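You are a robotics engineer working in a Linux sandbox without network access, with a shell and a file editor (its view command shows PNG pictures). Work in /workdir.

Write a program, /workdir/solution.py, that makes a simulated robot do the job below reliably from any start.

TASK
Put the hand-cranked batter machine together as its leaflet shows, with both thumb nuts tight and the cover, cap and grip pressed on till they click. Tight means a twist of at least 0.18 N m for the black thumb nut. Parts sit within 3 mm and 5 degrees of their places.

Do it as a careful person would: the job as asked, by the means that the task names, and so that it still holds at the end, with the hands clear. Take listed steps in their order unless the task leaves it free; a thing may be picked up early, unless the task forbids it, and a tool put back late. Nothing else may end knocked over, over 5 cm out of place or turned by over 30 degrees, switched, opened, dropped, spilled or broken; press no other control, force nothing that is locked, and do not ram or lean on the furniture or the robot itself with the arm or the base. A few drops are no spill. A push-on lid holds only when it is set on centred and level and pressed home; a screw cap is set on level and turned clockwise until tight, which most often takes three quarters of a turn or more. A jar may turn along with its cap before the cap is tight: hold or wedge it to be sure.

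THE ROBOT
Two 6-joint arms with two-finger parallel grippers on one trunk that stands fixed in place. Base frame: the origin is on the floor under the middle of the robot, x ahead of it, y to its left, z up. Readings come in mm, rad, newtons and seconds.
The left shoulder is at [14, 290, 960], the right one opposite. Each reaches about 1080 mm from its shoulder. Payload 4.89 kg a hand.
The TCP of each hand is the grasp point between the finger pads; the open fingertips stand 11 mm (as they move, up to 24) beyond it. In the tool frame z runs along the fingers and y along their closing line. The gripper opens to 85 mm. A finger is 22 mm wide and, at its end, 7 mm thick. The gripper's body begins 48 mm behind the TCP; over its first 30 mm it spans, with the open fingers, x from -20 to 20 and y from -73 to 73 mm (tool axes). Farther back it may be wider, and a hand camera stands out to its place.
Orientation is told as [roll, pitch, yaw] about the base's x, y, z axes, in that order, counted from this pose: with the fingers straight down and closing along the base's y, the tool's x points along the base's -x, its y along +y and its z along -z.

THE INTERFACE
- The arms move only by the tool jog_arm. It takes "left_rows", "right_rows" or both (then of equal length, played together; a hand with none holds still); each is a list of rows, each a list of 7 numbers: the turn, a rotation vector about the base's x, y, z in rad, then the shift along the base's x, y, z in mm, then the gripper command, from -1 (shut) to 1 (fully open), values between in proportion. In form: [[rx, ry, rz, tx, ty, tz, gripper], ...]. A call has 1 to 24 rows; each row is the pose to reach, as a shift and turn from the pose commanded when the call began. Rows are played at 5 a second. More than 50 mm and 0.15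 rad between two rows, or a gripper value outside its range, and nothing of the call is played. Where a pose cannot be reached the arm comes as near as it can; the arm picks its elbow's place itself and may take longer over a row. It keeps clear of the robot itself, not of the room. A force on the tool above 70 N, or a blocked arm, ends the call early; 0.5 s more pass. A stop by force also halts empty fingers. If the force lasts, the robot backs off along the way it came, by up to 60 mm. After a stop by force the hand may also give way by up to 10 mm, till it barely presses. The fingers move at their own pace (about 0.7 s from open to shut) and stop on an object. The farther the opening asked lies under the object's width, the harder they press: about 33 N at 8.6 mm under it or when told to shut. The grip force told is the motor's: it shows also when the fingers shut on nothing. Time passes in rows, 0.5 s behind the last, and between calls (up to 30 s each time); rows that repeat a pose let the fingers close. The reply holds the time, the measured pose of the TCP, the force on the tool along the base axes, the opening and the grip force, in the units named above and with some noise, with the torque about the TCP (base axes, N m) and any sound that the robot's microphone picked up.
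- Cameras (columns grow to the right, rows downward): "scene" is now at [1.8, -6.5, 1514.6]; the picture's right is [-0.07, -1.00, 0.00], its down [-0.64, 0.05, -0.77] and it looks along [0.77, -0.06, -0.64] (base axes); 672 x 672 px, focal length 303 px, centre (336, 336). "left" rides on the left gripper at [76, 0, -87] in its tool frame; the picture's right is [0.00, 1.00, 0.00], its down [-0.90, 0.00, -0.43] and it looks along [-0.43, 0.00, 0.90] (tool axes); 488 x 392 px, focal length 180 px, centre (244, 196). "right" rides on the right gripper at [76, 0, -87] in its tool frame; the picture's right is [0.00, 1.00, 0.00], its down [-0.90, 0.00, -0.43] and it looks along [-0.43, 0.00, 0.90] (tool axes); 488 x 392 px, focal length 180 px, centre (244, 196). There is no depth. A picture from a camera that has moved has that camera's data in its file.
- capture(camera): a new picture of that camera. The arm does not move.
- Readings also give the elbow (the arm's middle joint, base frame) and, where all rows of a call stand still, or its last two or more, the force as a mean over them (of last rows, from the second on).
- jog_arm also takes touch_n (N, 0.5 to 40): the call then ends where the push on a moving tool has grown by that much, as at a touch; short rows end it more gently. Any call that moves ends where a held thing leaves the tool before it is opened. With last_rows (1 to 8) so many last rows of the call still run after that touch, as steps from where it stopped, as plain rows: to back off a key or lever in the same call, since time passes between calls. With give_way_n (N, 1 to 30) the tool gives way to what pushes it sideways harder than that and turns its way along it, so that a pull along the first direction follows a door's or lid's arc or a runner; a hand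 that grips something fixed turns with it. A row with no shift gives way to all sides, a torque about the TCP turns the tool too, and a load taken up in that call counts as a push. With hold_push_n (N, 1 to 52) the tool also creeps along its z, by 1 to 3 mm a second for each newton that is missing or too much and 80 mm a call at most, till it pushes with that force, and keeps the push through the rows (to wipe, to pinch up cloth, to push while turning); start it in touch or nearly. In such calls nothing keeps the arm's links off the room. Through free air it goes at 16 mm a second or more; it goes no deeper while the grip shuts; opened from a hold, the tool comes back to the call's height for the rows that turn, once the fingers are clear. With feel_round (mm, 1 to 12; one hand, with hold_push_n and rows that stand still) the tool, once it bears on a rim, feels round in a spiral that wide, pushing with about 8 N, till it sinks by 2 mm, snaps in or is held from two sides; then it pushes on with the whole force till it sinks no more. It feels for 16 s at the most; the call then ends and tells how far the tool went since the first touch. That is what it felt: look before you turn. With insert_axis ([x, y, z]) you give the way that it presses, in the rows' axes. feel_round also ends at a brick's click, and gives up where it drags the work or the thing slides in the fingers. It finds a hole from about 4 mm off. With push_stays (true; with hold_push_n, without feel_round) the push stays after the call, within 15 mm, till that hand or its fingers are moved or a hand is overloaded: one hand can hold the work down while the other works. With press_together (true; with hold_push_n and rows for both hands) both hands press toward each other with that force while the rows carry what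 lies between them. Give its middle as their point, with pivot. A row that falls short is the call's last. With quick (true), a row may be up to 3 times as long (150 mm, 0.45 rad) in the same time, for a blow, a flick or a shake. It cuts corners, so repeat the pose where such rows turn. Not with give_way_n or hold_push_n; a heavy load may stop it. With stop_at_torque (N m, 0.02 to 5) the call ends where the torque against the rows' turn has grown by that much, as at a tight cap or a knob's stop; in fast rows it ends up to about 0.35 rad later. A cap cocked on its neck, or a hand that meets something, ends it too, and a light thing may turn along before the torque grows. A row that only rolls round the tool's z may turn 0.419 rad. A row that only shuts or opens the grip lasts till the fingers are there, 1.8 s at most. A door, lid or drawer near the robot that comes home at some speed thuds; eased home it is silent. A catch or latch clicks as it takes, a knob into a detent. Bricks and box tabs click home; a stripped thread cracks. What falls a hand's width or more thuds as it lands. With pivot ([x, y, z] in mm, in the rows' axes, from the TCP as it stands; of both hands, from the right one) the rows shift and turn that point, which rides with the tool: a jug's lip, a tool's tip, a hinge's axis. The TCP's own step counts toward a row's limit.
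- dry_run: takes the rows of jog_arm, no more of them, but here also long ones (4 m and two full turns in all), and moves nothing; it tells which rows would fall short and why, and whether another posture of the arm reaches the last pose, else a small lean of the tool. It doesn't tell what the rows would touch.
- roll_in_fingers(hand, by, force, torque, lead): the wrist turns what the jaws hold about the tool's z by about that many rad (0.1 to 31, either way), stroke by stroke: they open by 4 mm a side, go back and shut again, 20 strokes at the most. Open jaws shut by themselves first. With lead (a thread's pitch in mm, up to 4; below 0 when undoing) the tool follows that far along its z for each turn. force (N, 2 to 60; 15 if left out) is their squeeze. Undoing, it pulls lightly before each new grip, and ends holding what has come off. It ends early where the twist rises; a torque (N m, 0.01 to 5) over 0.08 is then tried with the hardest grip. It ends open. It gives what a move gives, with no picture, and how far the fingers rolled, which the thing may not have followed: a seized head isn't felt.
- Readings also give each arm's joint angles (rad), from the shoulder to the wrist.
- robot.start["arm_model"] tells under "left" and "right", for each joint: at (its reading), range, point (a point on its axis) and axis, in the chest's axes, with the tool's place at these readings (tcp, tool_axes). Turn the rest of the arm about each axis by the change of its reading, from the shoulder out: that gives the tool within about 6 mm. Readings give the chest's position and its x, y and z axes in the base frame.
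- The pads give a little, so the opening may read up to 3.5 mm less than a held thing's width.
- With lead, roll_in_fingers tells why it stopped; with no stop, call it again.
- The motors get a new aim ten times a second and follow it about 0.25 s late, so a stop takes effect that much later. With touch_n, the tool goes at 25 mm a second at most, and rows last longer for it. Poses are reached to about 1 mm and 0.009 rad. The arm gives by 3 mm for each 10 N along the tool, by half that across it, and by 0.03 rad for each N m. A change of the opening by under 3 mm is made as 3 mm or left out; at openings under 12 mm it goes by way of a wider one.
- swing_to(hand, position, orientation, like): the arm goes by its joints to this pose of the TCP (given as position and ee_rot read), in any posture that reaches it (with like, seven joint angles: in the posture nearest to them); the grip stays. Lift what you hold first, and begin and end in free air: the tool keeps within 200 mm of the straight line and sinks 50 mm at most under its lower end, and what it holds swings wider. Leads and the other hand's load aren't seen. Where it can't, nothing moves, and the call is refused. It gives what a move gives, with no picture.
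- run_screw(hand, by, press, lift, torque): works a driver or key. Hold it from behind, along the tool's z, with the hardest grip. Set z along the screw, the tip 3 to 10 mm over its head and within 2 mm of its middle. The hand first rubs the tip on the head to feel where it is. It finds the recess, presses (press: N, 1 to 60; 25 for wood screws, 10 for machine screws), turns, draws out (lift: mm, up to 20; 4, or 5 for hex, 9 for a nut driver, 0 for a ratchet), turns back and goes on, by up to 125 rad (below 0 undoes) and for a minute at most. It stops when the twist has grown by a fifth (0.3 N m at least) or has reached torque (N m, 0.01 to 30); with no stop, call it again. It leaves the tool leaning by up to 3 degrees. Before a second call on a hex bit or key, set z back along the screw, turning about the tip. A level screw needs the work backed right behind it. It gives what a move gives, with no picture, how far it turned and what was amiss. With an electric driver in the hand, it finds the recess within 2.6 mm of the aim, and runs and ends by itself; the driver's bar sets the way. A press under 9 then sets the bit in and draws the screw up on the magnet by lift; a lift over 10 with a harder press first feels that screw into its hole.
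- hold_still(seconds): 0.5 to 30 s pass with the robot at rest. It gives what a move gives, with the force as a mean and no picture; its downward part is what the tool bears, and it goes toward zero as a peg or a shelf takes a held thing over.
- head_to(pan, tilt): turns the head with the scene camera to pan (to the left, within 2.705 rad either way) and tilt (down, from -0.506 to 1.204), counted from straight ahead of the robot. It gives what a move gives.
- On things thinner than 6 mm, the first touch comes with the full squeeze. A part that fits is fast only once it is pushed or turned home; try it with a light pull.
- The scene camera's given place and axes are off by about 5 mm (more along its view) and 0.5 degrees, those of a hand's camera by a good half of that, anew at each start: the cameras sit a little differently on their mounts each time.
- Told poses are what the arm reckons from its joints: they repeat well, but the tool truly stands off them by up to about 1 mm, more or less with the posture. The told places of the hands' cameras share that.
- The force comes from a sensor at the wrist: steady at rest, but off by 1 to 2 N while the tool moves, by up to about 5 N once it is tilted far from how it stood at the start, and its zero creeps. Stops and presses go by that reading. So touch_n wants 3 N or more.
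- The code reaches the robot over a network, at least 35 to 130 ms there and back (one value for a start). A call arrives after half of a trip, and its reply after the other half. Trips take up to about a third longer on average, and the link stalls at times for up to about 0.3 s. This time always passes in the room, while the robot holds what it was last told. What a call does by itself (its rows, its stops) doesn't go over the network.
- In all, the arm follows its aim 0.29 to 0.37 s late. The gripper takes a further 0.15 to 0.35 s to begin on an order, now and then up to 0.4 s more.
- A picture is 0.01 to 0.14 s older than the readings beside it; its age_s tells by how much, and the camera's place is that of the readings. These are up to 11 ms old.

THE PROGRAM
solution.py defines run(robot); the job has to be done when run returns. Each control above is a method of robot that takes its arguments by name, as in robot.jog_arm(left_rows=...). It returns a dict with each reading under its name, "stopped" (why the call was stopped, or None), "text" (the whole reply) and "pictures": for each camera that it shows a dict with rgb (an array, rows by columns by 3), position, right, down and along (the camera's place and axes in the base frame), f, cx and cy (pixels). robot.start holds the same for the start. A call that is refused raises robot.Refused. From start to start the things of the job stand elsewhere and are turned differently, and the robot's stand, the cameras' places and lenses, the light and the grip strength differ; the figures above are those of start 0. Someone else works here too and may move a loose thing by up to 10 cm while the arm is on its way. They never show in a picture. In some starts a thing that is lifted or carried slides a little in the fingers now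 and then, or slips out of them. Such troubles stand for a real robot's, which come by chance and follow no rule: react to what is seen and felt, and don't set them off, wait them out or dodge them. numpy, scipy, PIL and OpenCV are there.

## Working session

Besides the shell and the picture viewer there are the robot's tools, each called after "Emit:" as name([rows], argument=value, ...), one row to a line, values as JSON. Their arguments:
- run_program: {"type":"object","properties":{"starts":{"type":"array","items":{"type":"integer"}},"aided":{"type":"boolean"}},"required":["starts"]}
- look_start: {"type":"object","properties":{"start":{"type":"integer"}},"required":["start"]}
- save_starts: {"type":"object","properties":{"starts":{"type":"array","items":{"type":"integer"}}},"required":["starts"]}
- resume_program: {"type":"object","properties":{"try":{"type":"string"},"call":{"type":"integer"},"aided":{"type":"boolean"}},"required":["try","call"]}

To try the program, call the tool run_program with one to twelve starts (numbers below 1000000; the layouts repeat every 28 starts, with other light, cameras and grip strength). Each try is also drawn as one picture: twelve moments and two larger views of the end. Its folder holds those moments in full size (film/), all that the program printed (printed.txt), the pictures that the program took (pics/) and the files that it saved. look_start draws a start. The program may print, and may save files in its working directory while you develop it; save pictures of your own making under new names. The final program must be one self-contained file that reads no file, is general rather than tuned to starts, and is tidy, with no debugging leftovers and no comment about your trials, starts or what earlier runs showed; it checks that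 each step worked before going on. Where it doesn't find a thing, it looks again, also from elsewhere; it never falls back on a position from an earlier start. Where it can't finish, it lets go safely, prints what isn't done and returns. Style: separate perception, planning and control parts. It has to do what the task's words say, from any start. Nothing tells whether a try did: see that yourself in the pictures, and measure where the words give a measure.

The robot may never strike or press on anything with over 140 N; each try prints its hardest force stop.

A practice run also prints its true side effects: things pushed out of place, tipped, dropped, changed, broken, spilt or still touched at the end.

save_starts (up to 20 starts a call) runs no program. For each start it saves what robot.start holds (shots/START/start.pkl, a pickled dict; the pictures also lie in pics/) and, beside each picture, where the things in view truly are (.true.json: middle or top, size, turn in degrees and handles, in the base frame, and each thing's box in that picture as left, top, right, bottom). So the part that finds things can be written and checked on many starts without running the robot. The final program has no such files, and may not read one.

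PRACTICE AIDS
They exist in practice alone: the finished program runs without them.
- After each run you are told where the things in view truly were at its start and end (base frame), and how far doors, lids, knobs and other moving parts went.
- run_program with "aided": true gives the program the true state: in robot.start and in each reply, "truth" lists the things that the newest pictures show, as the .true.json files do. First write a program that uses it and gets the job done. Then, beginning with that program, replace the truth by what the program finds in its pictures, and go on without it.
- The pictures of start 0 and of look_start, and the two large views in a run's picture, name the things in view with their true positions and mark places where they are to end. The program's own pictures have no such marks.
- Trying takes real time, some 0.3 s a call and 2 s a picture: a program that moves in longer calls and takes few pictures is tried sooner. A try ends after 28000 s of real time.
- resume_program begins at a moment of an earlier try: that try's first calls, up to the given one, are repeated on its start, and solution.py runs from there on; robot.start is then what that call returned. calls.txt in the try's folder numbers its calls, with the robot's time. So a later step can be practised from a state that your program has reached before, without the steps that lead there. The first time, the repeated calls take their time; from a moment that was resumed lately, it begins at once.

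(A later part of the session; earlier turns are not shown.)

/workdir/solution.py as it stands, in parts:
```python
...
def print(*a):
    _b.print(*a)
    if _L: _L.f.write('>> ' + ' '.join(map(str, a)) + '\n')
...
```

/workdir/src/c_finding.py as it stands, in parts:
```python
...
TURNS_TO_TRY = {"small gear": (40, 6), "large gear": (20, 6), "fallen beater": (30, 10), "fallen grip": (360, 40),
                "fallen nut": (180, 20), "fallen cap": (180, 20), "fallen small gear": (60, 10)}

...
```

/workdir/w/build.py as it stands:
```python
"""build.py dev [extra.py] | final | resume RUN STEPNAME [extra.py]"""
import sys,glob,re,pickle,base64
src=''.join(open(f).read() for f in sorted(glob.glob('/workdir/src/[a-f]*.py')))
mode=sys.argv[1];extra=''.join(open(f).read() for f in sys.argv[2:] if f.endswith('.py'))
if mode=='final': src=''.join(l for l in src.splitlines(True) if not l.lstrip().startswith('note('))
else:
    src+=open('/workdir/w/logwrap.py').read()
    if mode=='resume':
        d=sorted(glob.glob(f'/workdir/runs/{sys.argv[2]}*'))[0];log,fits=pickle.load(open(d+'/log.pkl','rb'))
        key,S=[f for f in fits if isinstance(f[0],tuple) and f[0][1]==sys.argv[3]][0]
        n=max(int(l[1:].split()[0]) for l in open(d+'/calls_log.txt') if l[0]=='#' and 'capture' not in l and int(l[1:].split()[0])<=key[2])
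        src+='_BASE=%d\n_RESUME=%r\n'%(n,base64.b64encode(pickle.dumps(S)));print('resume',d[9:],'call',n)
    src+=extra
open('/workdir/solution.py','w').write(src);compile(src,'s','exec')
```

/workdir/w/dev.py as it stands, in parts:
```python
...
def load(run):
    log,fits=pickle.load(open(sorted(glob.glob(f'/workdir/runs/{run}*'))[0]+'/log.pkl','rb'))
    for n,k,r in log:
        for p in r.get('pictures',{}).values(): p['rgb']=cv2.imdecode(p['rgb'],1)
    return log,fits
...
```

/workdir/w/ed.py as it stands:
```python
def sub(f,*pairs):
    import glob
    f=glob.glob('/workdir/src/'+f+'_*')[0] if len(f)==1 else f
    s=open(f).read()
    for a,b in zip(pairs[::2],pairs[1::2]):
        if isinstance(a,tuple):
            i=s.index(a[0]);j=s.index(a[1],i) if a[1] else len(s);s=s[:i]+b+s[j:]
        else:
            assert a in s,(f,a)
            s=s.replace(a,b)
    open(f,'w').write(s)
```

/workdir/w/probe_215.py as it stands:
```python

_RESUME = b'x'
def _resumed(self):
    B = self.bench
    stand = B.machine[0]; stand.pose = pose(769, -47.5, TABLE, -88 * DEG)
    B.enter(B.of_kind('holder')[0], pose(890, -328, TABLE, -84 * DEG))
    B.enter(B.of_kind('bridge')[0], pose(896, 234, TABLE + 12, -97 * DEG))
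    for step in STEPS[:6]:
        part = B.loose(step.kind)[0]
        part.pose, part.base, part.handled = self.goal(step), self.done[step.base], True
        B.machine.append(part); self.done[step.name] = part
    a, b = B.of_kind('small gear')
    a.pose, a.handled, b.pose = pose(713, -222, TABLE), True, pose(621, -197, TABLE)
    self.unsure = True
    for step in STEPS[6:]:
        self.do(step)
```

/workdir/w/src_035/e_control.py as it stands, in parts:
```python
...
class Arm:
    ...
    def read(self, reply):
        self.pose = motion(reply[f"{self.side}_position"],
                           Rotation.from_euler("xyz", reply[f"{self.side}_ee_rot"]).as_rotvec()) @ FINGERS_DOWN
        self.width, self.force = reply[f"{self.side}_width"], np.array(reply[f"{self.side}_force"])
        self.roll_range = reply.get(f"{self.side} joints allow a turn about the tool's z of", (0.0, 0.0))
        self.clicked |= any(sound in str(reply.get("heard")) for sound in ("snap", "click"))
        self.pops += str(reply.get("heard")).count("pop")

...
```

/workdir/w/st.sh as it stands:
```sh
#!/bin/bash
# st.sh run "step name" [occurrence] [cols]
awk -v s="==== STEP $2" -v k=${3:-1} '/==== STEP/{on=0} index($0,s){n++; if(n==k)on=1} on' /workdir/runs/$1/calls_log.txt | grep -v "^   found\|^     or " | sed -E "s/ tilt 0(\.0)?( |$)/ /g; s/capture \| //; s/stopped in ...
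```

Emit:
resume_program(try="035_start215", call=212)

```text
start 215: the program ran to its end; ended at 1005 s after 230 calls; force stops 0; side effects: none; picture: runs/037_start215/film.png
truly, at the start (base frame, mm): batter machine stand middle [769.0, -47.0, 813.0], turned -88.0 degrees; enamel batter bowl middle [688.0, 264.0, 786.0], turned -90.0 degrees; gear bridge middle [896.0, 234.0, 762.0], turned -97.0 degrees; paddle beater middle [886.0, -288.0, 809.0], turned -84.0 degrees; small gear middle [621.0, -197.0, 746.0], turned -112.0 degrees; paddle beater middle [894.0, -368.0, 809.0], turned -84.0 degrees; small gear middle [713.0, -222.0, 746.0], turned -93.0 degrees; large gear middle [638.0, -282.0, 764.0], turned -82.0 degrees; crank arm middle [659.0, 81.0, 755.0], turned -85.0 degrees; black thumb nut middle [627.0, -6.0, 748.0], turned -85.0 degrees; black thumb nut middle [625.0, -77.0, 748.0], turned -84.0 degrees; gear cover middle [733.0, -332.0, 754.0], turned -96.0 degrees; red hub cap middle [919.0, -192.0, 747.0], turned -61.0 degrees; wooden crank grip middle [662.0, -137.0, 758.0], turned -69.0 degrees; drying rest middle [896.0, 234.0, 746.0], turned -97.0 degrees; beater holder middle [890.0, -328.0, 792.0], turned -84.0 degrees
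truly, at the end (base frame, mm): batter machine stand middle [769.0, -47.0, 813.0], turned -88.0 degrees; enamel batter bowl middle [769.0, -48.0, 802.0], turned -148.0 degrees; gear bridge middle [769.0, -48.0, 874.0], turned -88.0 degrees; paddle beater middle [767.0, -7.0, 839.0], turned -88.0 degrees; small gear middle [770.0, -88.0, 883.0], turned -89.0 degrees; paddle beater middle [770.0, -88.0, 839.0], turned -88.0 degrees; small gear middle [766.0, -7.0, 883.0], turned 92.0 degrees; large gear middle [769.0, -48.0, 899.0], turned -88.0 degrees; crank arm middle [769.0, -74.0, 918.0], turned -88.0 degrees; black thumb nut middle [766.0, 57.0, 882.0], turned -143.0 degrees; black thumb nut middle [773.0, -151.0, 882.0], turned -79.0 degrees; gear cover middle [769.0, -48.0, 888.0], turned -88.0 degrees; red hub cap middle [769.0, -48.0, 922.0], turned -70.0 degrees; wooden crank grip middle [770.0, -103.0, 930.0], turned -66.0 degrees; beater holder middle [890.0, -328.0, 792.0], turned -84.0 degrees
left small gear: the fingers didn't close on it as they should
The batter machine is together.
```

```bash
cd /workdir && bash w/st.sh 037_start215 "left small gear" 1 140 | grep -v "^#[0-9]* capture" | sed -n '9,56p'
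```

```text
 plan fallen small gear ('right', 36) 718.3 -200.1 777.4 yaw 89.9 room 14 cost 3.6 set 700.0 -215.0 777.4 yaw -15.0 
#10 l10 p 519.7,399.6,1029.5 r -0.007 F -0.2,-0.5,-0.1 Tz-0.02 w85.2 
#11 r1 p 519.8,-400.3,1029.6 r -0.005 F 0.3,0.8,0.3 Tz0.02 w84.8 
#12 r1 p 519.8,-400.3,1029.6 r -0.005 F 0.4,1,0.3 Tz0.01 w36.0 
#13 r14 p 718.1,-199.9,822.3 r 1.566 F 0,1.3,0.5 Tz0.01 w36.0 
 sight small gear 712.6 -200.2 755.3 yaw 4.3 tilt 90.0 q 0.90 moved 0.4
#15 r1 p 718.3,-201.1,812.8 r 1.538 F 0.2,0.1,1.4 Tz0 w36.0 
#16 r8 touch_=8.0 p 718.7,-201,777.5 r 1.538 F 0.5,1.2,0.1 Tz0.02 w36.0 
#17 r1 p 718.7,-201,777.6 r 1.538 F 0.4,0.8,0.2 Tz0.02 w12.0 
 gripped small gear 711.0 -201.1 755.3 yaw -147.5 tilt 90.4 q 0.61 nominal 712.0 -200.9 755.3 yaw -147.5 tilt 90.4
#19 r3 touch_=12.0 p 718.3,-200.9,793.1 r 1.538 F -0.2,1.2,-1.1 Tz0.02 w12.0 
#20 r18 p 699.1,-215.6,807.7 r -0.316 F 0.6,0.9,0 Tz0.02 w12.0 
#21 r12 touch_=5.0 p 699.9,-215.9,777.7 r -0.314 F -0.2,0.8,0.6 Tz0.03 w12.0 {'touch'}
#22 r1 p 699.9,-215.9,777.7 r -0.314 F -0.5,0.5,0.4 Tz0.03 w25.6 
#23 r4 p 699.9,-215.8,822.5 r -0.314 F 0.3,0.6,-0.2 Tz0.02 w25.6 
 plan fallen small gear ('right', 55) 697.3 -224.9 769.0 yaw 75.0 tilt 38.0 room 10 cost 11.7 set 688.1 -208.1 756.3 yaw 150.0 tilt 52.0
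#24 r1 p 699.6,-216,854.5 r -0.314 F 0.7,0.6,0 Tz0 w25.6 
#25 r1 p 699.6,-215.9,854.9 r -0.314 F 0.6,0.8,-0.5 Tz0.01 w55.6 
#26 r14 p 697.5,-224.9,814.3 r 0,-0.663,1.301 F -0.2,0,-1.3 Tz0.03 w55.6 
 sight small gear 704.1 -212.3 755.3 yaw 132.2 tilt 90.0 q 0.43 moved 4.0
 plan fallen small gear ('right', 55) 693.7 -224.8 769.0 yaw 50.1 tilt 38.0 room 13 cost 9.9 set 688.1 -208.1 756.3 yaw 150.0 tilt 52.0
#28 r5 p 693.5,-224.6,814 r 0.003,-0.661,0.873 F -1.7,0.5,-1.1 Tz-0.1 w55.6 
 sight small gear 702.2 -210.9 755.3 yaw 139.7 tilt 90.0 q 0.56 moved 2.3
 plan fallen small gear ('right', 55) 695.5 -225.8 769.0 yaw 65.7 tilt 38.0 room 10 cost 10.7 set 688.1 -208.1 756.3 yaw 150.0 tilt 52.0
#30 r4 p 695.6,-226.1,814.5 r 0.002,-0.66,1.14 F -0.4,0.7,-1.5 Tz-0.01 w55.6 
 sight small gear 704.4 -213.8 755.3 yaw 119.5 tilt 90.0 q 0.40 moved 3.6
 plan fallen small gear ('right', 55) 691.2 -223.5 769.0 yaw 36.4 tilt 38.0 room 18 cost 8.7 set 688.1 -208.1 756.3 yaw 150.0 tilt 52.0
#32 r5 p 691,-223.7,813.6 r 0,-0.663,0.632 F -2.3,-0.5,-1 Tz-0.05 w55.6 
 sight small gear 704.3 -214.0 755.3 yaw 140.7 tilt 90.0 q 0.44 moved 0.2
#34 r2 p 689.7,-220.3,803.7 r 0.003,-0.663,0.41 F -2.6,-0.3,-0.5 Tz-0.03 w55.6 
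#35 r7 touch_=8.0 p 689.5,-220.3,768.8 r 0.003,-0.663,0.41 F -2.7,-0.4,-0.6 Tz-0.04 w55.6 
#36 r1 p 689.5,-220.4,768.7 r 0.003,-0.663,0.41 F -2.6,0,-0.7 Tz-0.06 w20.8 
#37 r1 p 689.5,-220.3,768.7 r 0.003,-0.663,0.41 F -2.8,0,-0.5 Tz-0.07 w55.6 
#38 r4 p 689.5,-220.3,813.8 r 0.003,-0.663,0.41 F -2.4,-0.3,-1.5 Tz-0.04 w55.6 
>> left small gear: the fingers didn't close on it as they should
```

```bash
cd /workdir && bash w/st.sh 037_start215 "left small gear" 2 140 | grep -v "^#[0-9]* capture" | sed -n '7,40p'; python - <<'EOF'
import pickle,cv2,numpy as np
log,_=pickle.load(open('/workdir/runs/037_start215/log.pkl','rb'))
ims=[]
for i in (14,18,27,29,31,33):
    p=list(log[i][2]['pictures'].values())[0]; im=cv2.imdecode(p['rgb'],1)[...,::-1]
    P=np.array([718,-201,755.]) if i<20 else np.array([700,-216,755.])
    d=P-p['position']; u=int(p['cx']+p['f']*d@p['right']/(d@p['along'])); v=int(p['cy']+p['f']*d@p['down']/(d@p['along']))
    ims.append(cv2.resize(im[v-40:v+40,u-40:u+40],None,fx=2.5,fy=2.5,interpolation=cv2.INTER_CUBIC))
cv2.imwrite('/workdir/w/v215b.png',np.hstack(ims))
EOF
```

```text
#46 l13 p 799.7,19.6,1029.9 r -0.007 F -0.1,-0.1,-0.4 Tz-0.03 w85.2 
#48 l6 p 779.4,200.1,1029.3 r -0.007 F 0.1,-0.6,0.2 Tz-0.01 w85.2 
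 machine 0.83 767.2 -46.9 864.0 yaw -87.8 
 plan fallen small gear ('right', 45) 702.3 -231.4 766.7 yaw -83.5 tilt 52.0 room 6 cost 15.5 set 690.1 -209.3 761.5 yaw -30.0 tilt 38.0
#50 l10 p 519.2,399.8,1029.2 r -0.005 F 0.4,-0.4,-0.4 Tz-0.02 w85.2 
#51 r1 p 520.2,-399.4,1029.7 r 0.002 F 0.1,0.8,0.3 Tz0.01 w85.2 
#52 r1 p 520.2,-399.4,1029.7 r 0.002 F 0.1,0.9,0.5 Tz0.01 w45.2 
#53 r14 p 702.5,-231.8,812 r -0.005,0.909,-1.457 F 1.1,0.2,-1.4 Tz0.2 w45.2 
 sight small gear 699.2 -209.0 755.3 yaw 97.5 tilt 90.0 q 0.54 moved 1.1
#55 r1 p 701.6,-230.7,801.5 r -0.003,0.908,-1.447 F 1.9,0.7,-2.2 Tz0.28 w45.2 
#56 r7 touch_=8.0 p 702.4,-230.7,766.6 r -0.003,0.908,-1.447 F 1.4,0.8,-1 Tz0.26 w45.2 
#57 r1 p 702.3,-230.7,766.6 r -0.003,0.908,-1.447 F 1.5,0.5,-1 Tz0.28 w32.0 
 gripped small gear 700.0 -209.1 755.3 yaw 179.8 tilt 90.0 q 0.51 nominal 698.7 -209.9 755.3 yaw 179.8 tilt 90.0
#59 r3 touch_=12.0 p 702.1,-230.9,781.2 r -0.003,0.908,-1.447 F 1.3,0.5,-2.5 Tz0.22 w32.0 
#60 r21 p 675.3,-220.1,792.9 r -0.082,-0.658,0.576 F -2.1,0.1,-1.4 Tz-0.06 w32.0 
#61 r12 touch_=5.0 p 675.8,-220,767.5 r -0.08,-0.659,0.574 F -2.1,-0.1,-1 Tz-0.06 w32.0 {'touch'}
#62 r1 p 675.8,-219.9,767.5 r -0.082,-0.66,0.574 F -2.4,-0.4,-1.3 Tz-0.03 w46.4 
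#63 r4 p 675.7,-219.9,812.4 r -0.082,-0.66,0.574 F -1.7,-0.9,-2.1 Tz0 w46.4 
 plan small gear ('right', 55) 685.0 -215.0 766.4 yaw 20.0 room 23 cost 0.0 set 765.7 -6.4 903.4 yaw 82.2 
#64 r1 p 675.7,-219.9,812.3 r -0.082,-0.66,0.574 F -1.8,-0.6,-2.1 Tz-0.01 w46.4 
#65 r1 p 675.7,-219.9,812.3 r -0.082,-0.66,0.574 F -1.8,-0.8,-2.2 Tz0.01 w55.6 
#66 r6 p 684.4,-215.4,811.3 r 0.349 F -0.3,0.4,0 Tz0.01 w55.6 
 sight small gear 682.4 -216.2 740.0 yaw 10.0 q 0.76 moved 2.9
 square -30.5
 plan small gear ('right', 55) 682.4 -216.2 766.4 yaw 20.0 room 24 cost 0.7 set 765.7 -6.4 903.4 yaw -137.8 
#68 r2 p 682.9,-216.3,811 r 0.349 F 0.5,0.7,0 Tz0.02 w55.6 
 sight small gear 682.4 -216.2 740.0 yaw -110.1 q 0.85 moved 0.0
 square -0.1
#70 r1 p 682,-216.4,801.3 r 0.349 F 0.4,0.7,0.5 Tz0.01 w55.6 
#71 r7 touch_=8.0 p 682.1,-216.3,766.1 r 0.349 F 0.7,0.2,0.5 Tz0.02 w55.6 
#72 r1 p 682.1,-216.2,766.2 r 0.349 F 0.7,0.4,0.8 Tz0.03 w31.2 
 gripped small gear 682.3 -215.5 740.0 yaw -110.2 tilt 0.7 q 0.90 nominal 681.3 -216.2 740.0 yaw -109.9 tilt 0.7
 square 1.0
#74 r3 touch_=12.0 p 682.8,-216.4,781 r 0.349 F 0.1,1.1,-0.9 Tz0.02 w31.2 
```

View /workdir/w/v215b.png

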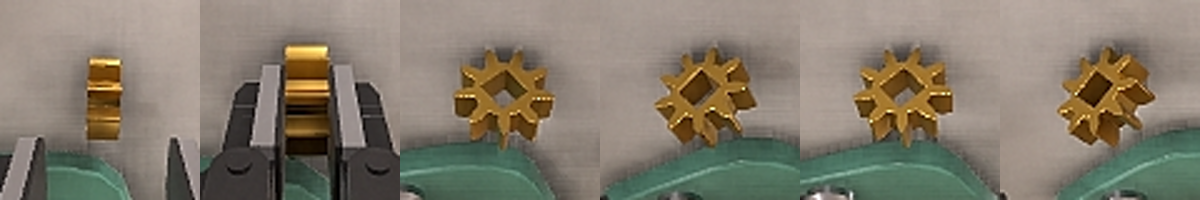

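```bash
cd /workdir && python - <<'EOF'
exec(open('w/ed.py').read())
sub('c',''', "fallen small gear": (60, 10)}''','}')
EOF
sed -i 's/STEPS\[6:\]/STEPS[6:7]/' w/probe_215.py; python w/build.py dev w/probe_215.py
```

```text
(no output)
```

Emit:
resume_program(try="035_start215", call=212)

```text
start 215: the program ran to its end; ended at 769 s after 94 calls; force stops 0; side effects: none; picture: runs/038_start215/film.png
truly, at the start (base frame, mm): batter machine stand middle [769.0, -47.0, 813.0], turned -88.0 degrees; enamel batter bowl middle [688.0, 264.0, 786.0], turned -90.0 degrees; gear bridge middle [896.0, 234.0, 762.0], turned -97.0 degrees; paddle beater middle [886.0, -288.0, 809.0], turned -84.0 degrees; small gear middle [621.0, -197.0, 746.0], turned -112.0 degrees; paddle beater middle [894.0, -368.0, 809.0], turned -84.0 degrees; small gear middle [713.0, -222.0, 746.0], turned -93.0 degrees; large gear middle [638.0, -282.0, 764.0], turned -82.0 degrees; crank arm middle [659.0, 81.0, 755.0], turned -85.0 degrees; black thumb nut middle [627.0, -6.0, 748.0], turned -85.0 degrees; black thumb nut middle [625.0, -77.0, 748.0], turned -84.0 degrees; gear cover middle [733.0, -332.0, 754.0], turned -96.0 degrees; red hub cap middle [919.0, -192.0, 747.0], turned -61.0 degrees; wooden crank grip middle [662.0, -137.0, 758.0], turned -69.0 degrees; drying rest middle [896.0, 234.0, 746.0], turned -97.0 degrees; beater holder middle [890.0, -328.0, 792.0], turned -84.0 degrees
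truly, at the end (base frame, mm): batter machine stand middle [769.0, -47.0, 813.0], turned -88.0 degrees; enamel batter bowl middle [769.0, -48.0, 802.0], turned -148.0 degrees; gear bridge middle [769.0, -48.0, 874.0], turned -88.0 degrees; paddle beater middle [767.0, -7.0, 839.0], turned -88.0 degrees; small gear middle [766.0, -6.0, 883.0], turned 92.0 degrees; paddle beater middle [770.0, -88.0, 839.0], turned -88.0 degrees; small gear middle [705.0, -218.0, 746.0], turned -170.0 degrees; large gear middle [638.0, -282.0, 764.0], turned -82.0 degrees; crank arm middle [659.0, 81.0, 755.0], turned -85.0 degrees; black thumb nut middle [766.0, 57.0, 882.0], turned -143.0 degrees; black thumb nut middle [773.0, -151.0, 882.0], turned -79.0 degrees; gear cover middle [733.0, -332.0, 754.0], turned -96.0 degrees; red hub cap middle [919.0, -192.0, 747.0], turned -61.0 degrees; wooden crank grip middle [662.0, -137.0, 758.0], turned -69.0 degrees
left small gear: it slipped out of the fingers
Not done: right small gear, large gear, cover, crank, cap, grip
```

```bash
cd /workdir && grep -E "found small|plan |sight small|seated|>>" runs/038_start215/calls_log.txt | cut -c1-150
```

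```text
   found small gear | small  619.3 -196.6 740.0 yaw 7.9 tilt 0.0 0.44 0.76
   found small gear | fallen 718.3 -200.1 740.0 yaw -1.2 tilt 0.0 0.58 0.84
   plan fallen small gear ('right', 36) 718.3 -200.1 777.4 yaw 88.8 tilt 0.0 room 14 cost 3.6 set 700.0 -215.0 777.4 yaw -15.0 tilt 0.0
   sight small gear 712.5 -200.0 755.3 yaw -8.3 tilt 90.0 q 0.91 moved 0.2
   plan fallen small gear ('right', 55) 697.3 -224.9 769.0 yaw 75.0 tilt 38.0 room 10 cost 11.6 set 688.1 -208.1 756.3 yaw 150.0 tilt 52.0
   sight small gear 701.6 -211.1 755.3 yaw -144.9 tilt 90.0 q 0.48 moved 1.9
   plan fallen small gear ('right', 45) 695.5 -226.2 769.0 yaw 68.3 tilt 38.0 room 11 cost 11.4 set 688.1 -208.1 756.3 yaw 150.0 tilt 52.0
   sight small gear 700.7 -210.7 755.3 yaw -102.7 tilt 90.0 q 0.49 moved 0.9
   plan fallen small gear ('right', 55) 697.0 -226.5 769.0 yaw 76.6 tilt 38.0 room 10 cost 10.7 set 688.1 -208.1 756.3 yaw 150.0 tilt 52.0
   sight small gear 701.5 -210.8 755.3 yaw -124.2 tilt 90.0 q 0.45 moved 0.8
   plan fallen small gear ('right', 45) 695.7 -226.0 769.0 yaw 68.9 tilt 38.0 room 12 cost 11.1 set 688.1 -208.1 756.3 yaw 150.0 tilt 52.0
   sight small gear 701.0 -210.6 755.3 yaw -90.5 tilt 90.0 q 0.48 moved 0.6
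   plan small gear ('right', 55) 700.0 -215.0 766.4 yaw 40.0 tilt 0.0 room 22 cost 1.8 set 765.7 -6.4 903.4 yaw 162.1 tilt 0.0
   sight small gear 698.3 -215.4 740.0 yaw -49.1 tilt 0.0 q 0.74 moved 1.8
   plan small gear ('right', 55) 698.3 -215.4 766.4 yaw 20.9 tilt 0.0 room 22 cost 0.2 set 765.7 -6.4 903.4 yaw -77.9 tilt 0.0
   sight small gear 698.2 -215.2 740.0 yaw -168.8 tilt 0.0 q 0.85 moved 0.2
>> left small gear: it slipped out of the fingers
   found small gear | small  704.0 -217.6 740.0 yaw -9.0 tilt 0.0 0.51 0.80
   found small gear | small  619.2 -196.5 740.0 yaw 8.2 tilt 0.0 0.38 0.77 | small  623.2 -194.2 756.0 yaw 8.5 tilt 0.0 0.36 0.45 | fallen 920.6 288.6
   plan small gear ('right', 55) 619.2 -196.5 766.4 yaw -1.8 tilt 0.0 room 20 cost 0.6 set 765.7 -6.4 903.4 yaw 82.1 tilt 0.0
   sight small gear 619.4 -196.0 740.0 yaw 8.4 tilt 0.0 q 0.81 moved 0.5
   plan small gear ('right', 55) 619.4 -196.0 766.4 yaw 58.4 tilt 0.0 room 28 cost 1.1 set 765.7 -6.4 903.4 yaw -97.9 tilt 0.0
   sight small gear 619.7 -196.3 740.0 yaw -111.7 tilt 0.0 q 0.86 moved 0.4
   seated small gear 764.9 -5.2 877.0 yaw 92.4 tilt 0.0 q 0.81 off 0.8 0.1
>> Not done: right small gear, large gear, cover, crank, cap, grip
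```

```bash
cd /workdir && python w/build.py final && python -c "import solution; print(solution.run)" && awk 'length>120{print FILENAME": "FNR": "length}' solution.py; grep -n "note(\|open(\|pickle\|truth" solution.py; diff w/solution_035.py solution.py | grep -c '^[<>]'; rm -rf w/src_039 && cp -r src w/src_039 && cp solution.py w/solution_039.py && md5sum solution.py
```

```text
<function run at 0x7fc6137054e0>
25
0bb4c84212b13bf6fee45bd172a0dd2f  solution.py
```

Emit:
run_program(starts=[222,224,225,227,228,229,230,231,232,233,234,235])

```text
start 222: the program ran to its end; ended at 674 s after 226 calls; force stops 0; side effects: none; picture: runs/039_start222/film.png
truly, at the start (base frame, mm): batter machine stand middle [785.0, -40.0, 813.0], turned -87.0 degrees; enamel batter bowl middle [714.0, 263.0, 786.0], turned -105.0 degrees; gear bridge middle [928.0, 237.0, 762.0], turned -95.0 degrees; paddle beater middle [886.0, -351.0, 809.0], turned -62.0 degrees; small gear middle [657.0, -257.0, 746.0], turned -123.0 degrees; paddle beater middle [924.0, -422.0, 809.0], turned -62.0 degrees; small gear middle [722.0, -203.0, 746.0], turned -82.0 degrees; large gear middle [647.0, -339.0, 764.0], turned -111.0 degrees; crank arm middle [644.0, 80.0, 755.0], turned -123.0 degrees; black thumb nut middle [641.0, 2.0, 748.0], turned -76.0 degrees; black thumb nut middle [681.0, -47.0, 748.0], turned -96.0 degrees; gear cover middle [761.0, -354.0, 754.0], turned -114.0 degrees; red hub cap middle [794.0, -256.0, 747.0], turned -90.0 degrees; wooden crank grip middle [647.0, -129.0, 758.0], turned -103.0 degrees; beater holder middle [905.0, -386.0, 792.0], turned -62.0 degrees
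truly, at the end (base frame, mm): batter machine stand middle [785.0, -40.0, 813.0], turned -87.0 degrees; enamel batter bowl middle [784.0, -40.0, 802.0], turned -158.0 degrees; gear bridge middle [785.0, -41.0, 874.0], turned -87.0 degrees; paddle beater middle [885.0, -139.0, 748.0], turned 70.0 degrees; small gear middle [657.0, -257.0, 746.0], turned -123.0 degrees; paddle beater middle [924.0, -422.0, 809.0], turned -62.0 degrees; small gear middle [722.0, -203.0, 746.0], turned -82.0 degrees; large gear middle [647.0, -339.0, 764.0], turned -111.0 degrees; crank arm middle [644.0, 80.0, 755.0], turned -123.0 degrees; black thumb nut middle [790.0, -144.0, 882.0], turned -29.0 degrees; black thumb nut middle [780.0, 64.0, 882.0], turned -120.0 degrees; gear cover middle [761.0, -354.0, 754.0], turned -114.0 degrees; red hub cap middle [794.0, -256.0, 747.0], turned -90.0 degrees; wooden crank grip middle [647.0, -129.0, 758.0], turned -103.0 degrees
left beater: it slipped out of the fingers
left beater: it isn't where it was
left beater: no hand can get at it
left beater: no hand can get at it
left beater: no hand can get at it
left beater: no hand can get at it
Stopped: the left beater failed 6 times
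Not done: left beater, right beater, left small gear, right small gear, large gear, cover, crank, cap, grip

start 224: the program ran to its end; ended at 1238 s after 501 calls; force stops 0; side effects: none; picture: runs/039_start224/film.png
truly, at the start (base frame, mm): batter machine stand middle [790.0, -27.0, 813.0], turned -84.0 degrees; enamel batter bowl middle [708.0, 271.0, 786.0], turned -113.0 degrees; gear bridge middle [933.0, 213.0, 762.0], turned -92.0 degrees; paddle beater middle [917.0, -322.0, 809.0], turned -112.0 degrees; small gear middle [679.0, -235.0, 746.0], turned -64.0 degrees; paddle beater middle [887.0, -397.0, 809.0], turned -112.0 degrees; small gear middle [853.0, -212.0, 746.0], turned -83.0 degrees; large gear middle [645.0, -322.0, 764.0], turned -113.0 degrees; crank arm middle [658.0, 107.0, 755.0], turned -77.0 degrees; black thumb nut middle [649.0, 5.0, 748.0], turned -107.0 degrees; black thumb nut middle [670.0, -82.0, 748.0], turned -91.0 degrees; gear cover middle [758.0, -367.0, 754.0], turned -90.0 degrees; wooden crank grip middle [658.0, -161.0, 758.0], turned -108.0 degrees; beater holder middle [902.0, -360.0, 792.0], turned -112.0 degrees
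truly, at the end (base frame, mm): batter machine stand middle [790.0, -27.0, 813.0], turned -84.0 degrees; enamel batter bowl middle [789.0, -27.0, 802.0], turned -170.0 degrees; gear bridge middle [790.0, -27.0, 874.0], turned -83.0 degrees; paddle beater middle [785.0, 12.0, 839.0], turned -83.0 degrees; small gear middle [794.0, -68.0, 883.0], turned -83.0 degrees; paddle beater middle [794.0, -68.0, 839.0], turned -83.0 degrees; small gear middle [785.0, 13.0, 883.0], turned 97.0 degrees; large gear middle [790.0, -28.0, 898.0], turned -84.0 degrees; crank arm middle [686.0, 87.0, 750.0], turned -129.0 degrees; black thumb nut middle [801.0, -130.0, 882.0], turned -124.0 degrees; black thumb nut middle [779.0, 77.0, 882.0], turned -121.0 degrees; gear cover middle [790.0, -27.0, 888.0], turned -84.0 degrees; wooden crank grip middle [658.0, -161.0, 758.0], turned -108.0 degrees
bowl: it isn't where it was
left thumb nut: it slipped out of the fingers
right thumb nut: it stands on its head
right small gear: it slipped out of the fingers
crank: it slipped out of the fingers
crank: the fingers didn't close on it as they should
crank: the fingers didn't close on it as they should
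crank: the fingers met something on their way down
crank: the fingers met something on their way down
crank: the fingers met something on their way down
Stopped: the crank failed 6 times
Not done: crank, cap, grip

start 225: the program ran to its end; ended at 767 s after 354 calls; force stops 0; side effects: none; picture: runs/039_start225/film.png
truly, at the start (base frame, mm): batter machine stand middle [790.0, -32.0, 813.0], turned -110.0 degrees; enamel batter bowl middle [738.0, 290.0, 786.0], turned -77.0 degrees; gear bridge middle [908.0, 252.0, 762.0], turned -88.0 degrees; paddle beater middle [936.0, -300.0, 809.0], turned -112.0 degrees; small gear middle [624.0, -194.0, 746.0], turned -70.0 degrees; paddle beater middle [906.0, -375.0, 809.0], turned -112.0 degrees; small gear middle [688.0, -209.0, 746.0], turned -89.0 degrees; large gear middle [667.0, -301.0, 764.0], turned -107.0 degrees; crank arm middle [639.0, 118.0, 755.0], turned -88.0 degrees; black thumb nut middle [649.0, 20.0, 748.0], turned -91.0 degrees; black thumb nut middle [650.0, -47.0, 748.0], turned -107.0 degrees; gear cover middle [798.0, -376.0, 754.0], turned -93.0 degrees; red hub cap middle [932.0, -149.0, 747.0], turned -86.0 degrees; wooden crank grip middle [646.0, -124.0, 758.0], turned -82.0 degrees; beater holder middle [921.0, -338.0, 792.0], turned -112.0 degrees; samovar urn middle [786.0, -695.0, 796.0], turned -90.0 degrees
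truly, at the end (base frame, mm): batter machine stand middle [790.0, -32.0, 813.0], turned -110.0 degrees; enamel batter bowl middle [790.0, -33.0, 802.0], turned -129.0 degrees; gear bridge middle [791.0, -32.0, 874.0], turned -110.0 degrees; paddle beater middle [805.0, 6.0, 839.0], turned -110.0 degrees; small gear middle [777.0, -72.0, 883.0], turned -110.0 degrees; paddle beater middle [777.0, -71.0, 839.0], turned -110.0 degrees; small gear middle [805.0, 6.0, 883.0], turned 70.0 degrees; large gear middle [790.0, -33.0, 899.0], turned -110.0 degrees; crank arm middle [781.0, -58.0, 918.0], turned -110.0 degrees; black thumb nut middle [825.0, 66.0, 882.0], turned -79.0 degrees; black thumb nut middle [755.0, -130.0, 882.0], turned -157.0 degrees; gear cover middle [791.0, -32.0, 888.0], turned -110.0 degrees; red hub cap middle [790.0, -33.0, 922.0], turned -75.0 degrees; wooden crank grip middle [771.0, -85.0, 930.0], turned -87.0 degrees
The batter machine is together.

start 227: the program ran to its end; ended at 749 s after 344 calls; force stops 0; side effects: none; picture: runs/039_start227/film.png
truly, at the start (base frame, mm): batter machine stand middle [756.0, -25.0, 813.0], turned -90.0 degrees; enamel batter bowl middle [687.0, 260.0, 786.0], turned -100.0 degrees; gear bridge middle [890.0, 253.0, 762.0], turned -72.0 degrees; paddle beater middle [998.0, -322.0, 809.0], turned -90.0 degrees; small gear middle [652.0, -190.0, 746.0], turned -75.0 degrees; paddle beater middle [998.0, -403.0, 809.0], turned -90.0 degrees; small gear middle [744.0, -205.0, 746.0], turned -75.0 degrees; large gear middle [680.0, -329.0, 764.0], turned -114.0 degrees; crank arm middle [642.0, 109.0, 755.0], turned -68.0 degrees; black thumb nut middle [653.0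, 19.0, 748.0], turned -101.0 degrees; black thumb nut middle [626.0, -71.0, 748.0], turned -86.0 degrees; gear cover middle [895.0, -255.0, 754.0], turned -81.0 degrees; red hub cap middle [885.0, -142.0, 747.0], turned -73.0 degrees; wooden crank grip middle [633.0, -130.0, 758.0], turned -82.0 degrees; samovar urn middle [786.0, -695.0, 796.0], turned -90.0 degrees; vent ring middle [670.0, -770.0, 752.0], turned -90.0 degrees
truly, at the end (base frame, mm): batter machine stand middle [755.0, -25.0, 813.0], turned -90.0 degrees; enamel batter bowl middle [755.0, -26.0, 802.0], turned -147.0 degrees; gear bridge middle [756.0, -25.0, 874.0], turned -91.0 degrees; paddle beater middle [756.0, 16.0, 839.0], turned -91.0 degrees; small gear middle [756.0, -66.0, 883.0], turned -91.0 degrees; paddle beater middle [755.0, -66.0, 839.0], turned -91.0 degrees; small gear middle [756.0, 16.0, 883.0], turned 89.0 degrees; large gear middle [756.0, -25.0, 899.0], turned -91.0 degrees; crank arm middle [755.0, -52.0, 918.0], turned -91.0 degrees; black thumb nut middle [756.0, 79.0, 882.0], turned -107.0 degrees; black thumb nut middle [755.0, -129.0, 882.0], turned -146.0 degrees; gear cover middle [756.0, -25.0, 888.0], turned -91.0 degrees; red hub cap middle [756.0, -26.0, 922.0], turned 49.0 degrees; wooden crank grip middle [754.0, -81.0, 930.0], turned -97.0 degrees
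The batter machine is together.

start 228: the program ran to its end; ended at 766 s after 342 calls; force stops 0; side effects: none; picture: runs/039_start228/film.png
truly, at the start (base frame, mm): batter machine stand middle [772.0, -30.0, 813.0], turned -77.0 degrees; enamel batter bowl middle [706.0, 231.0, 786.0], turned -74.0 degrees; gear bridge middle [875.0, 263.0, 762.0], turned -90.0 degrees; paddle beater middle [976.0, -289.0, 809.0], turned -88.0 degrees; small gear middle [640.0, -183.0, 746.0], turned -69.0 degrees; paddle beater middle [978.0, -370.0, 809.0], turned -88.0 degrees; small gear middle [700.0, -230.0, 746.0], turned -77.0 degrees; large gear middle [674.0, -339.0, 764.0], turned -107.0 degrees; crank arm middle [619.0, 74.0, 755.0], turned -79.0 degrees; black thumb nut middle [651.0, -6.0, 748.0], turned -92.0 degrees; black thumb nut middle [634.0, -66.0, 748.0], turned -77.0 degrees; gear cover middle [833.0, -305.0, 754.0], turned -93.0 degrees; red hub cap middle [923.0, -205.0, 747.0], turned -71.0 degrees; wooden crank grip middle [638.0, -116.0, 758.0], turned -82.0 degrees; beater holder middle [977.0, -330.0, 792.0], turned -88.0 degrees; drying rest middle [875.0, 263.0, 746.0], turned -90.0 degrees
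truly, at the end (base frame, mm): batter machine stand middle [772.0, -30.0, 813.0], turned -77.0 degrees; enamel batter bowl middle [772.0, -29.0, 802.0], turned -94.0 degrees; gear bridge middle [772.0, -30.0, 874.0], turned -77.0 degrees; paddle beater middle [763.0, 9.0, 839.0], turned -77.0 degrees; small gear middle [762.0, 10.0, 883.0], turned 103.0 degrees; paddle beater middle [782.0, -70.0, 839.0], turned -77.0 degrees; small gear middle [782.0, -70.0, 883.0], turned -76.0 degrees; large gear middle [772.0, -31.0, 899.0], turned -77.0 degrees; crank arm middle [778.0, -57.0, 918.0], turned -77.0 degrees; black thumb nut middle [749.0, 71.0, 882.0], turned -94.0 degrees; black thumb nut middle [795.0, -131.0, 882.0], turned -159.0 degrees; gear cover middle [772.0, -30.0, 888.0], turned -77.0 degrees; red hub cap middle [772.0, -31.0, 922.0], turned -59.0 degrees; wooden crank grip middle [784.0, -85.0, 930.0], turned -86.0 degrees
The batter machine is together.

start 229: the program ran to its end; ended at 721 s after 343 calls; force stops 0; side effects: none; picture: runs/039_start229/film.png
truly, at the start (base frame, mm): batter machine stand middle [765.0, -35.0, 813.0], turned -81.0 degrees; enamel batter bowl middle [690.0, 238.0, 786.0], turned -93.0 degrees; gear bridge middle [903.0, 259.0, 762.0], turned -107.0 degrees; paddle beater middle [944.0, -342.0, 809.0], turned -84.0 degrees; small gear middle [635.0, -203.0, 746.0], turned -93.0 degrees; paddle beater middle [953.0, -423.0, 809.0], turned -84.0 degrees; small gear middle [696.0, -208.0, 746.0], turned -80.0 degrees; large gear middle [641.0, -295.0, 764.0], turned -69.0 degrees; crank arm middle [650.0, 87.0, 755.0], turned -89.0 degrees; black thumb nut middle [638.0, 9.0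, 748.0], turned -94.0 degrees; black thumb nut middle [628.0, -60.0, 748.0], turned -88.0 degrees; gear cover middle [773.0, -319.0, 754.0], turned -62.0 degrees; wooden crank grip middle [641.0, -156.0, 758.0], turned -86.0 degrees
truly, at the end (base frame, mm): batter machine stand middle [765.0, -35.0, 813.0], turned -81.0 degrees; enamel batter bowl middle [764.0, -36.0, 802.0], turned -116.0 degrees; gear bridge middle [765.0, -35.0, 874.0], turned -81.0 degrees; paddle beater middle [758.0, 5.0, 839.0], turned -81.0 degrees; small gear middle [771.0, -76.0, 883.0], turned -81.0 degrees; paddle beater middle [771.0, -76.0, 839.0], turned -81.0 degrees; small gear middle [758.0, 5.0, 883.0], turned 99.0 degrees; large gear middle [765.0, -36.0, 899.0], turned -81.0 degrees; crank arm middle [769.0, -62.0, 918.0], turned -80.0 degrees; black thumb nut middle [748.0, 68.0, 882.0], turned -69.0 degrees; black thumb nut middle [782.0, -137.0, 882.0], turned -93.0 degrees; gear cover middle [765.0, -35.0, 888.0], turned -81.0 degrees; red hub cap middle [765.0, -36.0, 922.0], turned -76.0 degrees; wooden crank grip middle [774.0, -91.0, 930.0], turned -93.0 degrees
The batter machine is together.

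start 230: the program ran to its end; ended at 798 s after 349 calls; force stops 0; side effects: none; picture: runs/039_start230/film.png
truly, at the start (base frame, mm): batter machine stand middle [763.0, -2.0, 813.0], turned -90.0 degrees; enamel batter bowl middle [709.0, 260.0, 786.0], turned -78.0 degrees; gear bridge middle [900.0, 213.0, 762.0], turned -92.0 degrees; paddle beater middle [881.0, -335.0, 809.0], turned -95.0 degrees; small gear middle [630.0, -199.0, 746.0], turned -82.0 degrees; paddle beater middle [875.0, -416.0, 809.0], turned -95.0 degrees; small gear middle [787.0, -164.0, 746.0], turned -89.0 degrees; large gear middle [685.0, -329.0, 764.0], turned -84.0 degrees; crank arm middle [613.0, 106.0, 755.0], turned -102.0 degrees; black thumb nut middle [654.0, -1.0, 748.0], turned -103.0 degrees; black thumb nut middle [653.0, -56.0, 748.0], turned -101.0 degrees; gear cover middle [898.0, -207.0, 754.0], turned -77.0 degrees; red hub cap middle [699.0, -242.0, 747.0], turned -122.0 degrees; wooden crank grip middle [605.0, -53.0, 758.0], turned -94.0 degrees; beater holder middle [878.0, -376.0, 792.0], turned -95.0 degrees
truly, at the end (base frame, mm): batter machine stand middle [763.0, -2.0, 813.0], turned -90.0 degrees; enamel batter bowl middle [764.0, -3.0, 802.0], turned -109.0 degrees; gear bridge middle [763.0, -2.0, 874.0], turned -90.0 degrees; paddle beater middle [763.0, 38.0, 839.0], turned -92.0 degrees; small gear middle [764.0, -44.0, 883.0], turned -90.0 degrees; paddle beater middle [764.0, -43.0, 839.0], turned -90.0 degrees; small gear middle [763.0, 38.0, 883.0], turned 85.0 degrees; large gear middle [763.0, -3.0, 899.0], turned -87.0 degrees; crank arm middle [763.0, -29.0, 918.0], turned -90.0 degrees; black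 thumb nut middle [763.0, 102.0, 882.0], turned -117.0 degrees; black thumb nut middle [764.0, -106.0, 882.0], turned -116.0 degrees; gear cover middle [763.0, -2.0, 888.0], turned -90.0 degrees; red hub cap middle [763.0, -3.0, 922.0], turned -9.0 degrees; wooden crank grip middle [763.0, -58.0, 930.0], turned -93.0 degrees; beater holder middle [878.0, -376.0, 792.0], turned -95.0 degrees
The batter machine is together.

start 231: the program ran to its end; ended at 827 s after 359 calls; force stops 0; side effects: none; picture: runs/039_start231/film.png
truly, at the start (base frame, mm): batter machine stand middle [806.0, -52.0, 813.0], turned -92.0 degrees; enamel batter bowl middle [680.0, 216.0, 786.0], turned -88.0 degrees; gear bridge middle [877.0, 276.0, 762.0], turned -86.0 degrees; paddle beater middle [919.0, -241.0, 809.0], turned -103.0 degrees; small gear middle [665.0, -203.0, 746.0], turned -106.0 degrees; paddle beater middle [901.0, -321.0, 809.0], turned -103.0 degrees; small gear middle [721.0, -228.0, 746.0], turned -88.0 degrees; large gear middle [675.0, -348.0, 764.0], turned -100.0 degrees; crank arm middle [701.0, 24.0, 755.0], turned -95.0 degrees; black thumb nut middle [690.0, -117.0, 748.0], turned -93.0 degrees; black thumb nut middle [622.0, -6.0, 748.0], turned -91.0 degrees; gear cover middle [765.0, -331.0, 754.0], turned -88.0 degrees; red hub cap middle [812.0, -238.0, 747.0], turned -118.0 degrees; wooden crank grip middle [627.0, -122.0, 758.0], turned -76.0 degrees
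truly, at the end (base frame, mm): batter machine stand middle [806.0, -52.0, 813.0], turned -92.0 degrees; enamel batter bowl middle [805.0, -51.0, 802.0], turned -58.0 degrees; gear bridge middle [807.0, -52.0, 874.0], turned -92.0 degrees; paddle beater middle [808.0, -12.0, 839.0], turned -92.0 degrees; small gear middle [806.0, -93.0, 883.0], turned -91.0 degrees; paddle beater middle [806.0, -93.0, 839.0], turned -92.0 degrees; small gear middle [807.0, -12.0, 883.0], turned 88.0 degrees; large gear middle [807.0, -53.0, 899.0], turned -93.0 degrees; crank arm middle [805.0, -79.0, 918.0], turned -93.0 degrees; black thumb nut middle [802.0, -156.0, 882.0], turned -125.0 degrees; black thumb nut middle [810.0, 52.0, 882.0], turned 162.0 degrees; gear cover middle [807.0, -52.0, 888.0], turned -92.0 degrees; red hub cap middle [807.0, -53.0, 922.0], turned -44.0 degrees; wooden crank grip middle [804.0, -108.0, 930.0], turned -63.0 degrees
bowl: it isn't where it was
The batter machine is together.

start 232: the program ran to its end; ended at 759 s after 345 calls; force stops 0; side effects: none; picture: runs/039_start232/film.png
truly, at the start (base frame, mm): batter machine stand middle [805.0, -35.0, 813.0], turned -100.0 degrees; enamel batter bowl middle [685.0, 239.0, 786.0], turned -82.0 degrees; gear bridge middle [910.0, 274.0, 762.0], turned -95.0 degrees; paddle beater middle [944.0, -313.0, 809.0], turned -70.0 degrees; small gear middle [631.0, -216.0, 746.0], turned -62.0 degrees; paddle beater middle [972.0, -389.0, 809.0], turned -70.0 degrees; small gear middle [705.0, -225.0, 746.0], turned -73.0 degrees; large gear middle [636.0, -297.0, 764.0], turned -70.0 degrees; crank arm middle [620.0, 76.0, 755.0], turned -89.0 degrees; black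 thumb nut middle [672.0, -4.0, 748.0], turned -74.0 degrees; black thumb nut middle [652.0, -53.0, 748.0], turned -101.0 degrees; gear cover middle [775.0, -358.0, 754.0], turned -100.0 degrees; red hub cap middle [851.0, -248.0, 747.0], turned -108.0 degrees; wooden crank grip middle [636.0, -161.0, 758.0], turned -112.0 degrees; drying rest middle [910.0, 274.0, 746.0], turned -95.0 degrees
truly, at the end (base frame, mm): batter machine stand middle [805.0, -35.0, 813.0], turned -100.0 degrees; enamel batter bowl middle [804.0, -35.0, 802.0], turned -59.0 degrees; gear bridge middle [805.0, -35.0, 874.0], turned -100.0 degrees; paddle beater middle [812.0, 5.0, 839.0], turned -100.0 degrees; small gear middle [799.0, -76.0, 883.0], turned -99.0 degrees; paddle beater middle [799.0, -75.0, 839.0], turned -99.0 degrees; small gear middle [812.0, 6.0, 883.0], turned 80.0 degrees; large gear middle [805.0, -36.0, 899.0], turned -99.0 degrees; crank arm middle [800.0, -62.0, 918.0], turned -99.0 degrees; black thumb nut middle [823.0, 67.0, 882.0], turned -128.0 degrees; black thumb nut middle [787.0, -137.0, 882.0], turned -146.0 degrees; gear cover middle [805.0, -35.0, 888.0], turned -99.0 degrees; red hub cap middle [805.0, -36.0, 922.0], turned -117.0 degrees; wooden crank grip middle [796.0, -91.0, 930.0], turned -107.0 degrees
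The batter machine is together.

start 233: the program ran to its end; ended at 855 s after 384 calls; force stops 0; side effects: none; picture: runs/039_start233/film.png
truly, at the start (base frame, mm): batter machine stand middle [791.0, -33.0, 813.0], turned -81.0 degrees; enamel batter bowl middle [715.0, 231.0, 786.0], turned -89.0 degrees; gear bridge middle [880.0, 265.0, 762.0], turned -94.0 degrees; paddle beater middle [902.0, -335.0, 809.0], turned -62.0 degrees; small gear middle [680.0, -239.0, 746.0], turned -70.0 degrees; paddle beater middle [940.0, -407.0, 809.0], turned -62.0 degrees; small gear middle [757.0, -202.0, 746.0], turned -82.0 degrees; large gear middle [652.0, -332.0, 764.0], turned -115.0 degrees; crank arm middle [667.0, 76.0, 755.0], turned -101.0 degrees; black thumb nut middle [649.0, -12.0, 748.0], turned -88.0 degrees; black thumb nut middle [660.0, -65.0, 748.0], turned -72.0 degrees; gear cover middle [757.0, -352.0, 754.0], turned -78.0 degrees; red hub cap middle [805.0, -233.0, 747.0], turned -127.0 degrees; wooden crank grip middle [654.0, -120.0, 758.0], turned -91.0 degrees; beater holder middle [921.0, -371.0, 792.0], turned -62.0 degrees; samovar urn middle [786.0, -695.0, 796.0], turned -90.0 degrees
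truly, at the end (base frame, mm): batter machine stand middle [791.0, -33.0, 813.0], turned -81.0 degrees; enamel batter bowl middle [790.0, -34.0, 802.0], turned -155.0 degrees; gear bridge middle [791.0, -34.0, 874.0], turned -81.0 degrees; paddle beater middle [786.0, 6.0, 839.0], turned -82.0 degrees; small gear middle [799.0, -75.0, 883.0], turned -81.0 degrees; paddle beater middle [798.0, -74.0, 839.0], turned -81.0 degrees; small gear middle [786.0, 7.0, 883.0], turned 97.0 degrees; large gear middle [791.0, -34.0, 899.0], turned -81.0 degrees; crank arm middle [795.0, -60.0, 918.0], turned -81.0 degrees; black thumb nut middle [775.0, 70.0, 882.0], turned -78.0 degrees; black thumb nut middle [806.0, -136.0, 882.0], turned -122.0 degrees; gear cover middle [791.0, -34.0, 888.0], turned -81.0 degrees; red hub cap middle [791.0, -34.0, 922.0], turned -74.0 degrees; wooden crank grip middle [800.0, -89.0, 930.0], turned -97.0 degrees
right small gear: it slipped out of the fingers
The batter machine is together.

start 234: the program ran to its end; ended at 774 s after 342 calls; force stops 0; side effects: none; picture: runs/039_start234/film.png
truly, at the start (base frame, mm): batter machine stand middle [823.0, -25.0, 813.0], turned -95.0 degrees; enamel batter bowl middle [740.0, 216.0, 786.0], turned -84.0 degrees; gear bridge middle [905.0, 260.0, 762.0], turned -88.0 degrees; paddle beater middle [956.0, -325.0, 809.0], turned -73.0 degrees; small gear middle [704.0, -100.0, 746.0], turned -103.0 degrees; paddle beater middle [980.0, -403.0, 809.0], turned -73.0 degrees; small gear middle [659.0, -233.0, 746.0], turned -97.0 degrees; large gear middle [648.0, -319.0, 764.0], turned -109.0 degrees; crank arm middle [703.0, 68.0, 755.0], turned -69.0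 degrees; black thumb nut middle [700.0, -33.0, 748.0], turned -70.0 degrees; black thumb nut middle [613.0, 7.0, 748.0], turned -77.0 degrees; gear cover middle [798.0, -344.0, 754.0], turned -75.0 degrees; red hub cap middle [868.0, -204.0, 747.0], turned -78.0 degrees; wooden crank grip middle [653.0, -77.0, 758.0], turned -84.0 degrees; drying rest middle [905.0, 260.0, 746.0], turned -88.0 degrees; samovar urn middle [786.0, -695.0, 796.0], turned -90.0 degrees
truly, at the end (base frame, mm): batter machine stand middle [823.0, -25.0, 813.0], turned -95.0 degrees; enamel batter bowl middle [822.0, -25.0, 802.0], turned -56.0 degrees; gear bridge middle [824.0, -26.0, 874.0], turned -95.0 degrees; paddle beater middle [828.0, 14.0, 839.0], turned -95.0 degrees; small gear middle [828.0, 14.0, 883.0], turned 85.0 degrees; paddle beater middle [820.0, -66.0, 839.0], turned -96.0 degrees; small gear middle [820.0, -67.0, 883.0], turned -96.0 degrees; large gear middle [823.0, -26.0, 899.0], turned -95.0 degrees; crank arm middle [821.0, -52.0, 918.0], turned -96.0 degrees; black thumb nut middle [833.0, 79.0, 882.0], turned -119.0 degrees; black thumb nut middle [813.0, -128.0, 882.0], turned -82.0 degrees; gear cover middle [824.0, -26.0, 888.0], turned -95.0 degrees; red hub cap middle [823.0, -27.0, 922.0], turned -39.0 degrees; wooden crank grip middle [818.0, -81.0, 930.0], turned -90.0 degrees
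The batter machine is together.

start 235: the program ran to its end; ended at 787 s after 341 calls; force stops 0; side effects: none; picture: runs/039_start235/film.png
truly, at the start (base frame, mm): batter machine stand middle [782.0, -22.0, 813.0], turned -89.0 degrees; enamel batter bowl middle [699.0, 274.0, 786.0], turned -77.0 degrees; gear bridge middle [926.0, 110.0, 762.0], turned -82.0 degrees; paddle beater middle [922.0, -321.0, 809.0], turned -62.0 degrees; small gear middle [634.0, -210.0, 746.0], turned -87.0 degrees; paddle beater middle [960.0, -392.0, 809.0], turned -62.0 degrees; small gear middle [742.0, -185.0, 746.0], turned -84.0 degrees; large gear middle [654.0, -319.0, 764.0], turned -120.0 degrees; crank arm middle [659.0, 68.0, 755.0], turned -111.0 degrees; black thumb nut middle [652.0, -9.0, 748.0], turned -121.0 degrees; black thumb nut middle [667.0, -69.0, 748.0], turned -97.0 degrees; gear cover middle [760.0, -334.0, 754.0], turned -85.0 degrees; red hub cap middle [913.0, -122.0, 747.0], turned -110.0 degrees; wooden crank grip middle [684.0, -215.0, 758.0], turned -114.0 degrees; drying rest middle [926.0, 110.0, 746.0], turned -82.0 degrees
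truly, at the end (base frame, mm): batter machine stand middle [782.0, -22.0, 813.0], turned -89.0 degrees; enamel batter bowl middle [782.0, -23.0, 802.0], turned -123.0 degrees; gear bridge middle [782.0, -23.0, 874.0], turned -89.0 degrees; paddle beater middle [782.0, 17.0, 839.0], turned -90.0 degrees; small gear middle [782.0, -64.0, 883.0], turned -89.0 degrees; paddle beater middle [782.0, -64.0, 839.0], turned -89.0 degrees; small gear middle [782.0, 18.0, 883.0], turned 90.0 degrees; large gear middle [782.0, -24.0, 899.0], turned -90.0 degrees; crank arm middle [782.0, -50.0, 918.0], turned -89.0 degrees; black thumb nut middle [781.0, 82.0, 882.0], turned -105.0 degrees; black thumb nut middle [783.0, -126.0, 882.0], turned -126.0 degrees; gear cover middle [782.0, -23.0, 888.0], turned -90.0 degrees; red hub cap middle [782.0, -24.0, 922.0], turned -153.0 degrees; wooden crank grip middle [782.0, -79.0, 930.0], turned -114.0 degrees
The batter machine is together.
```

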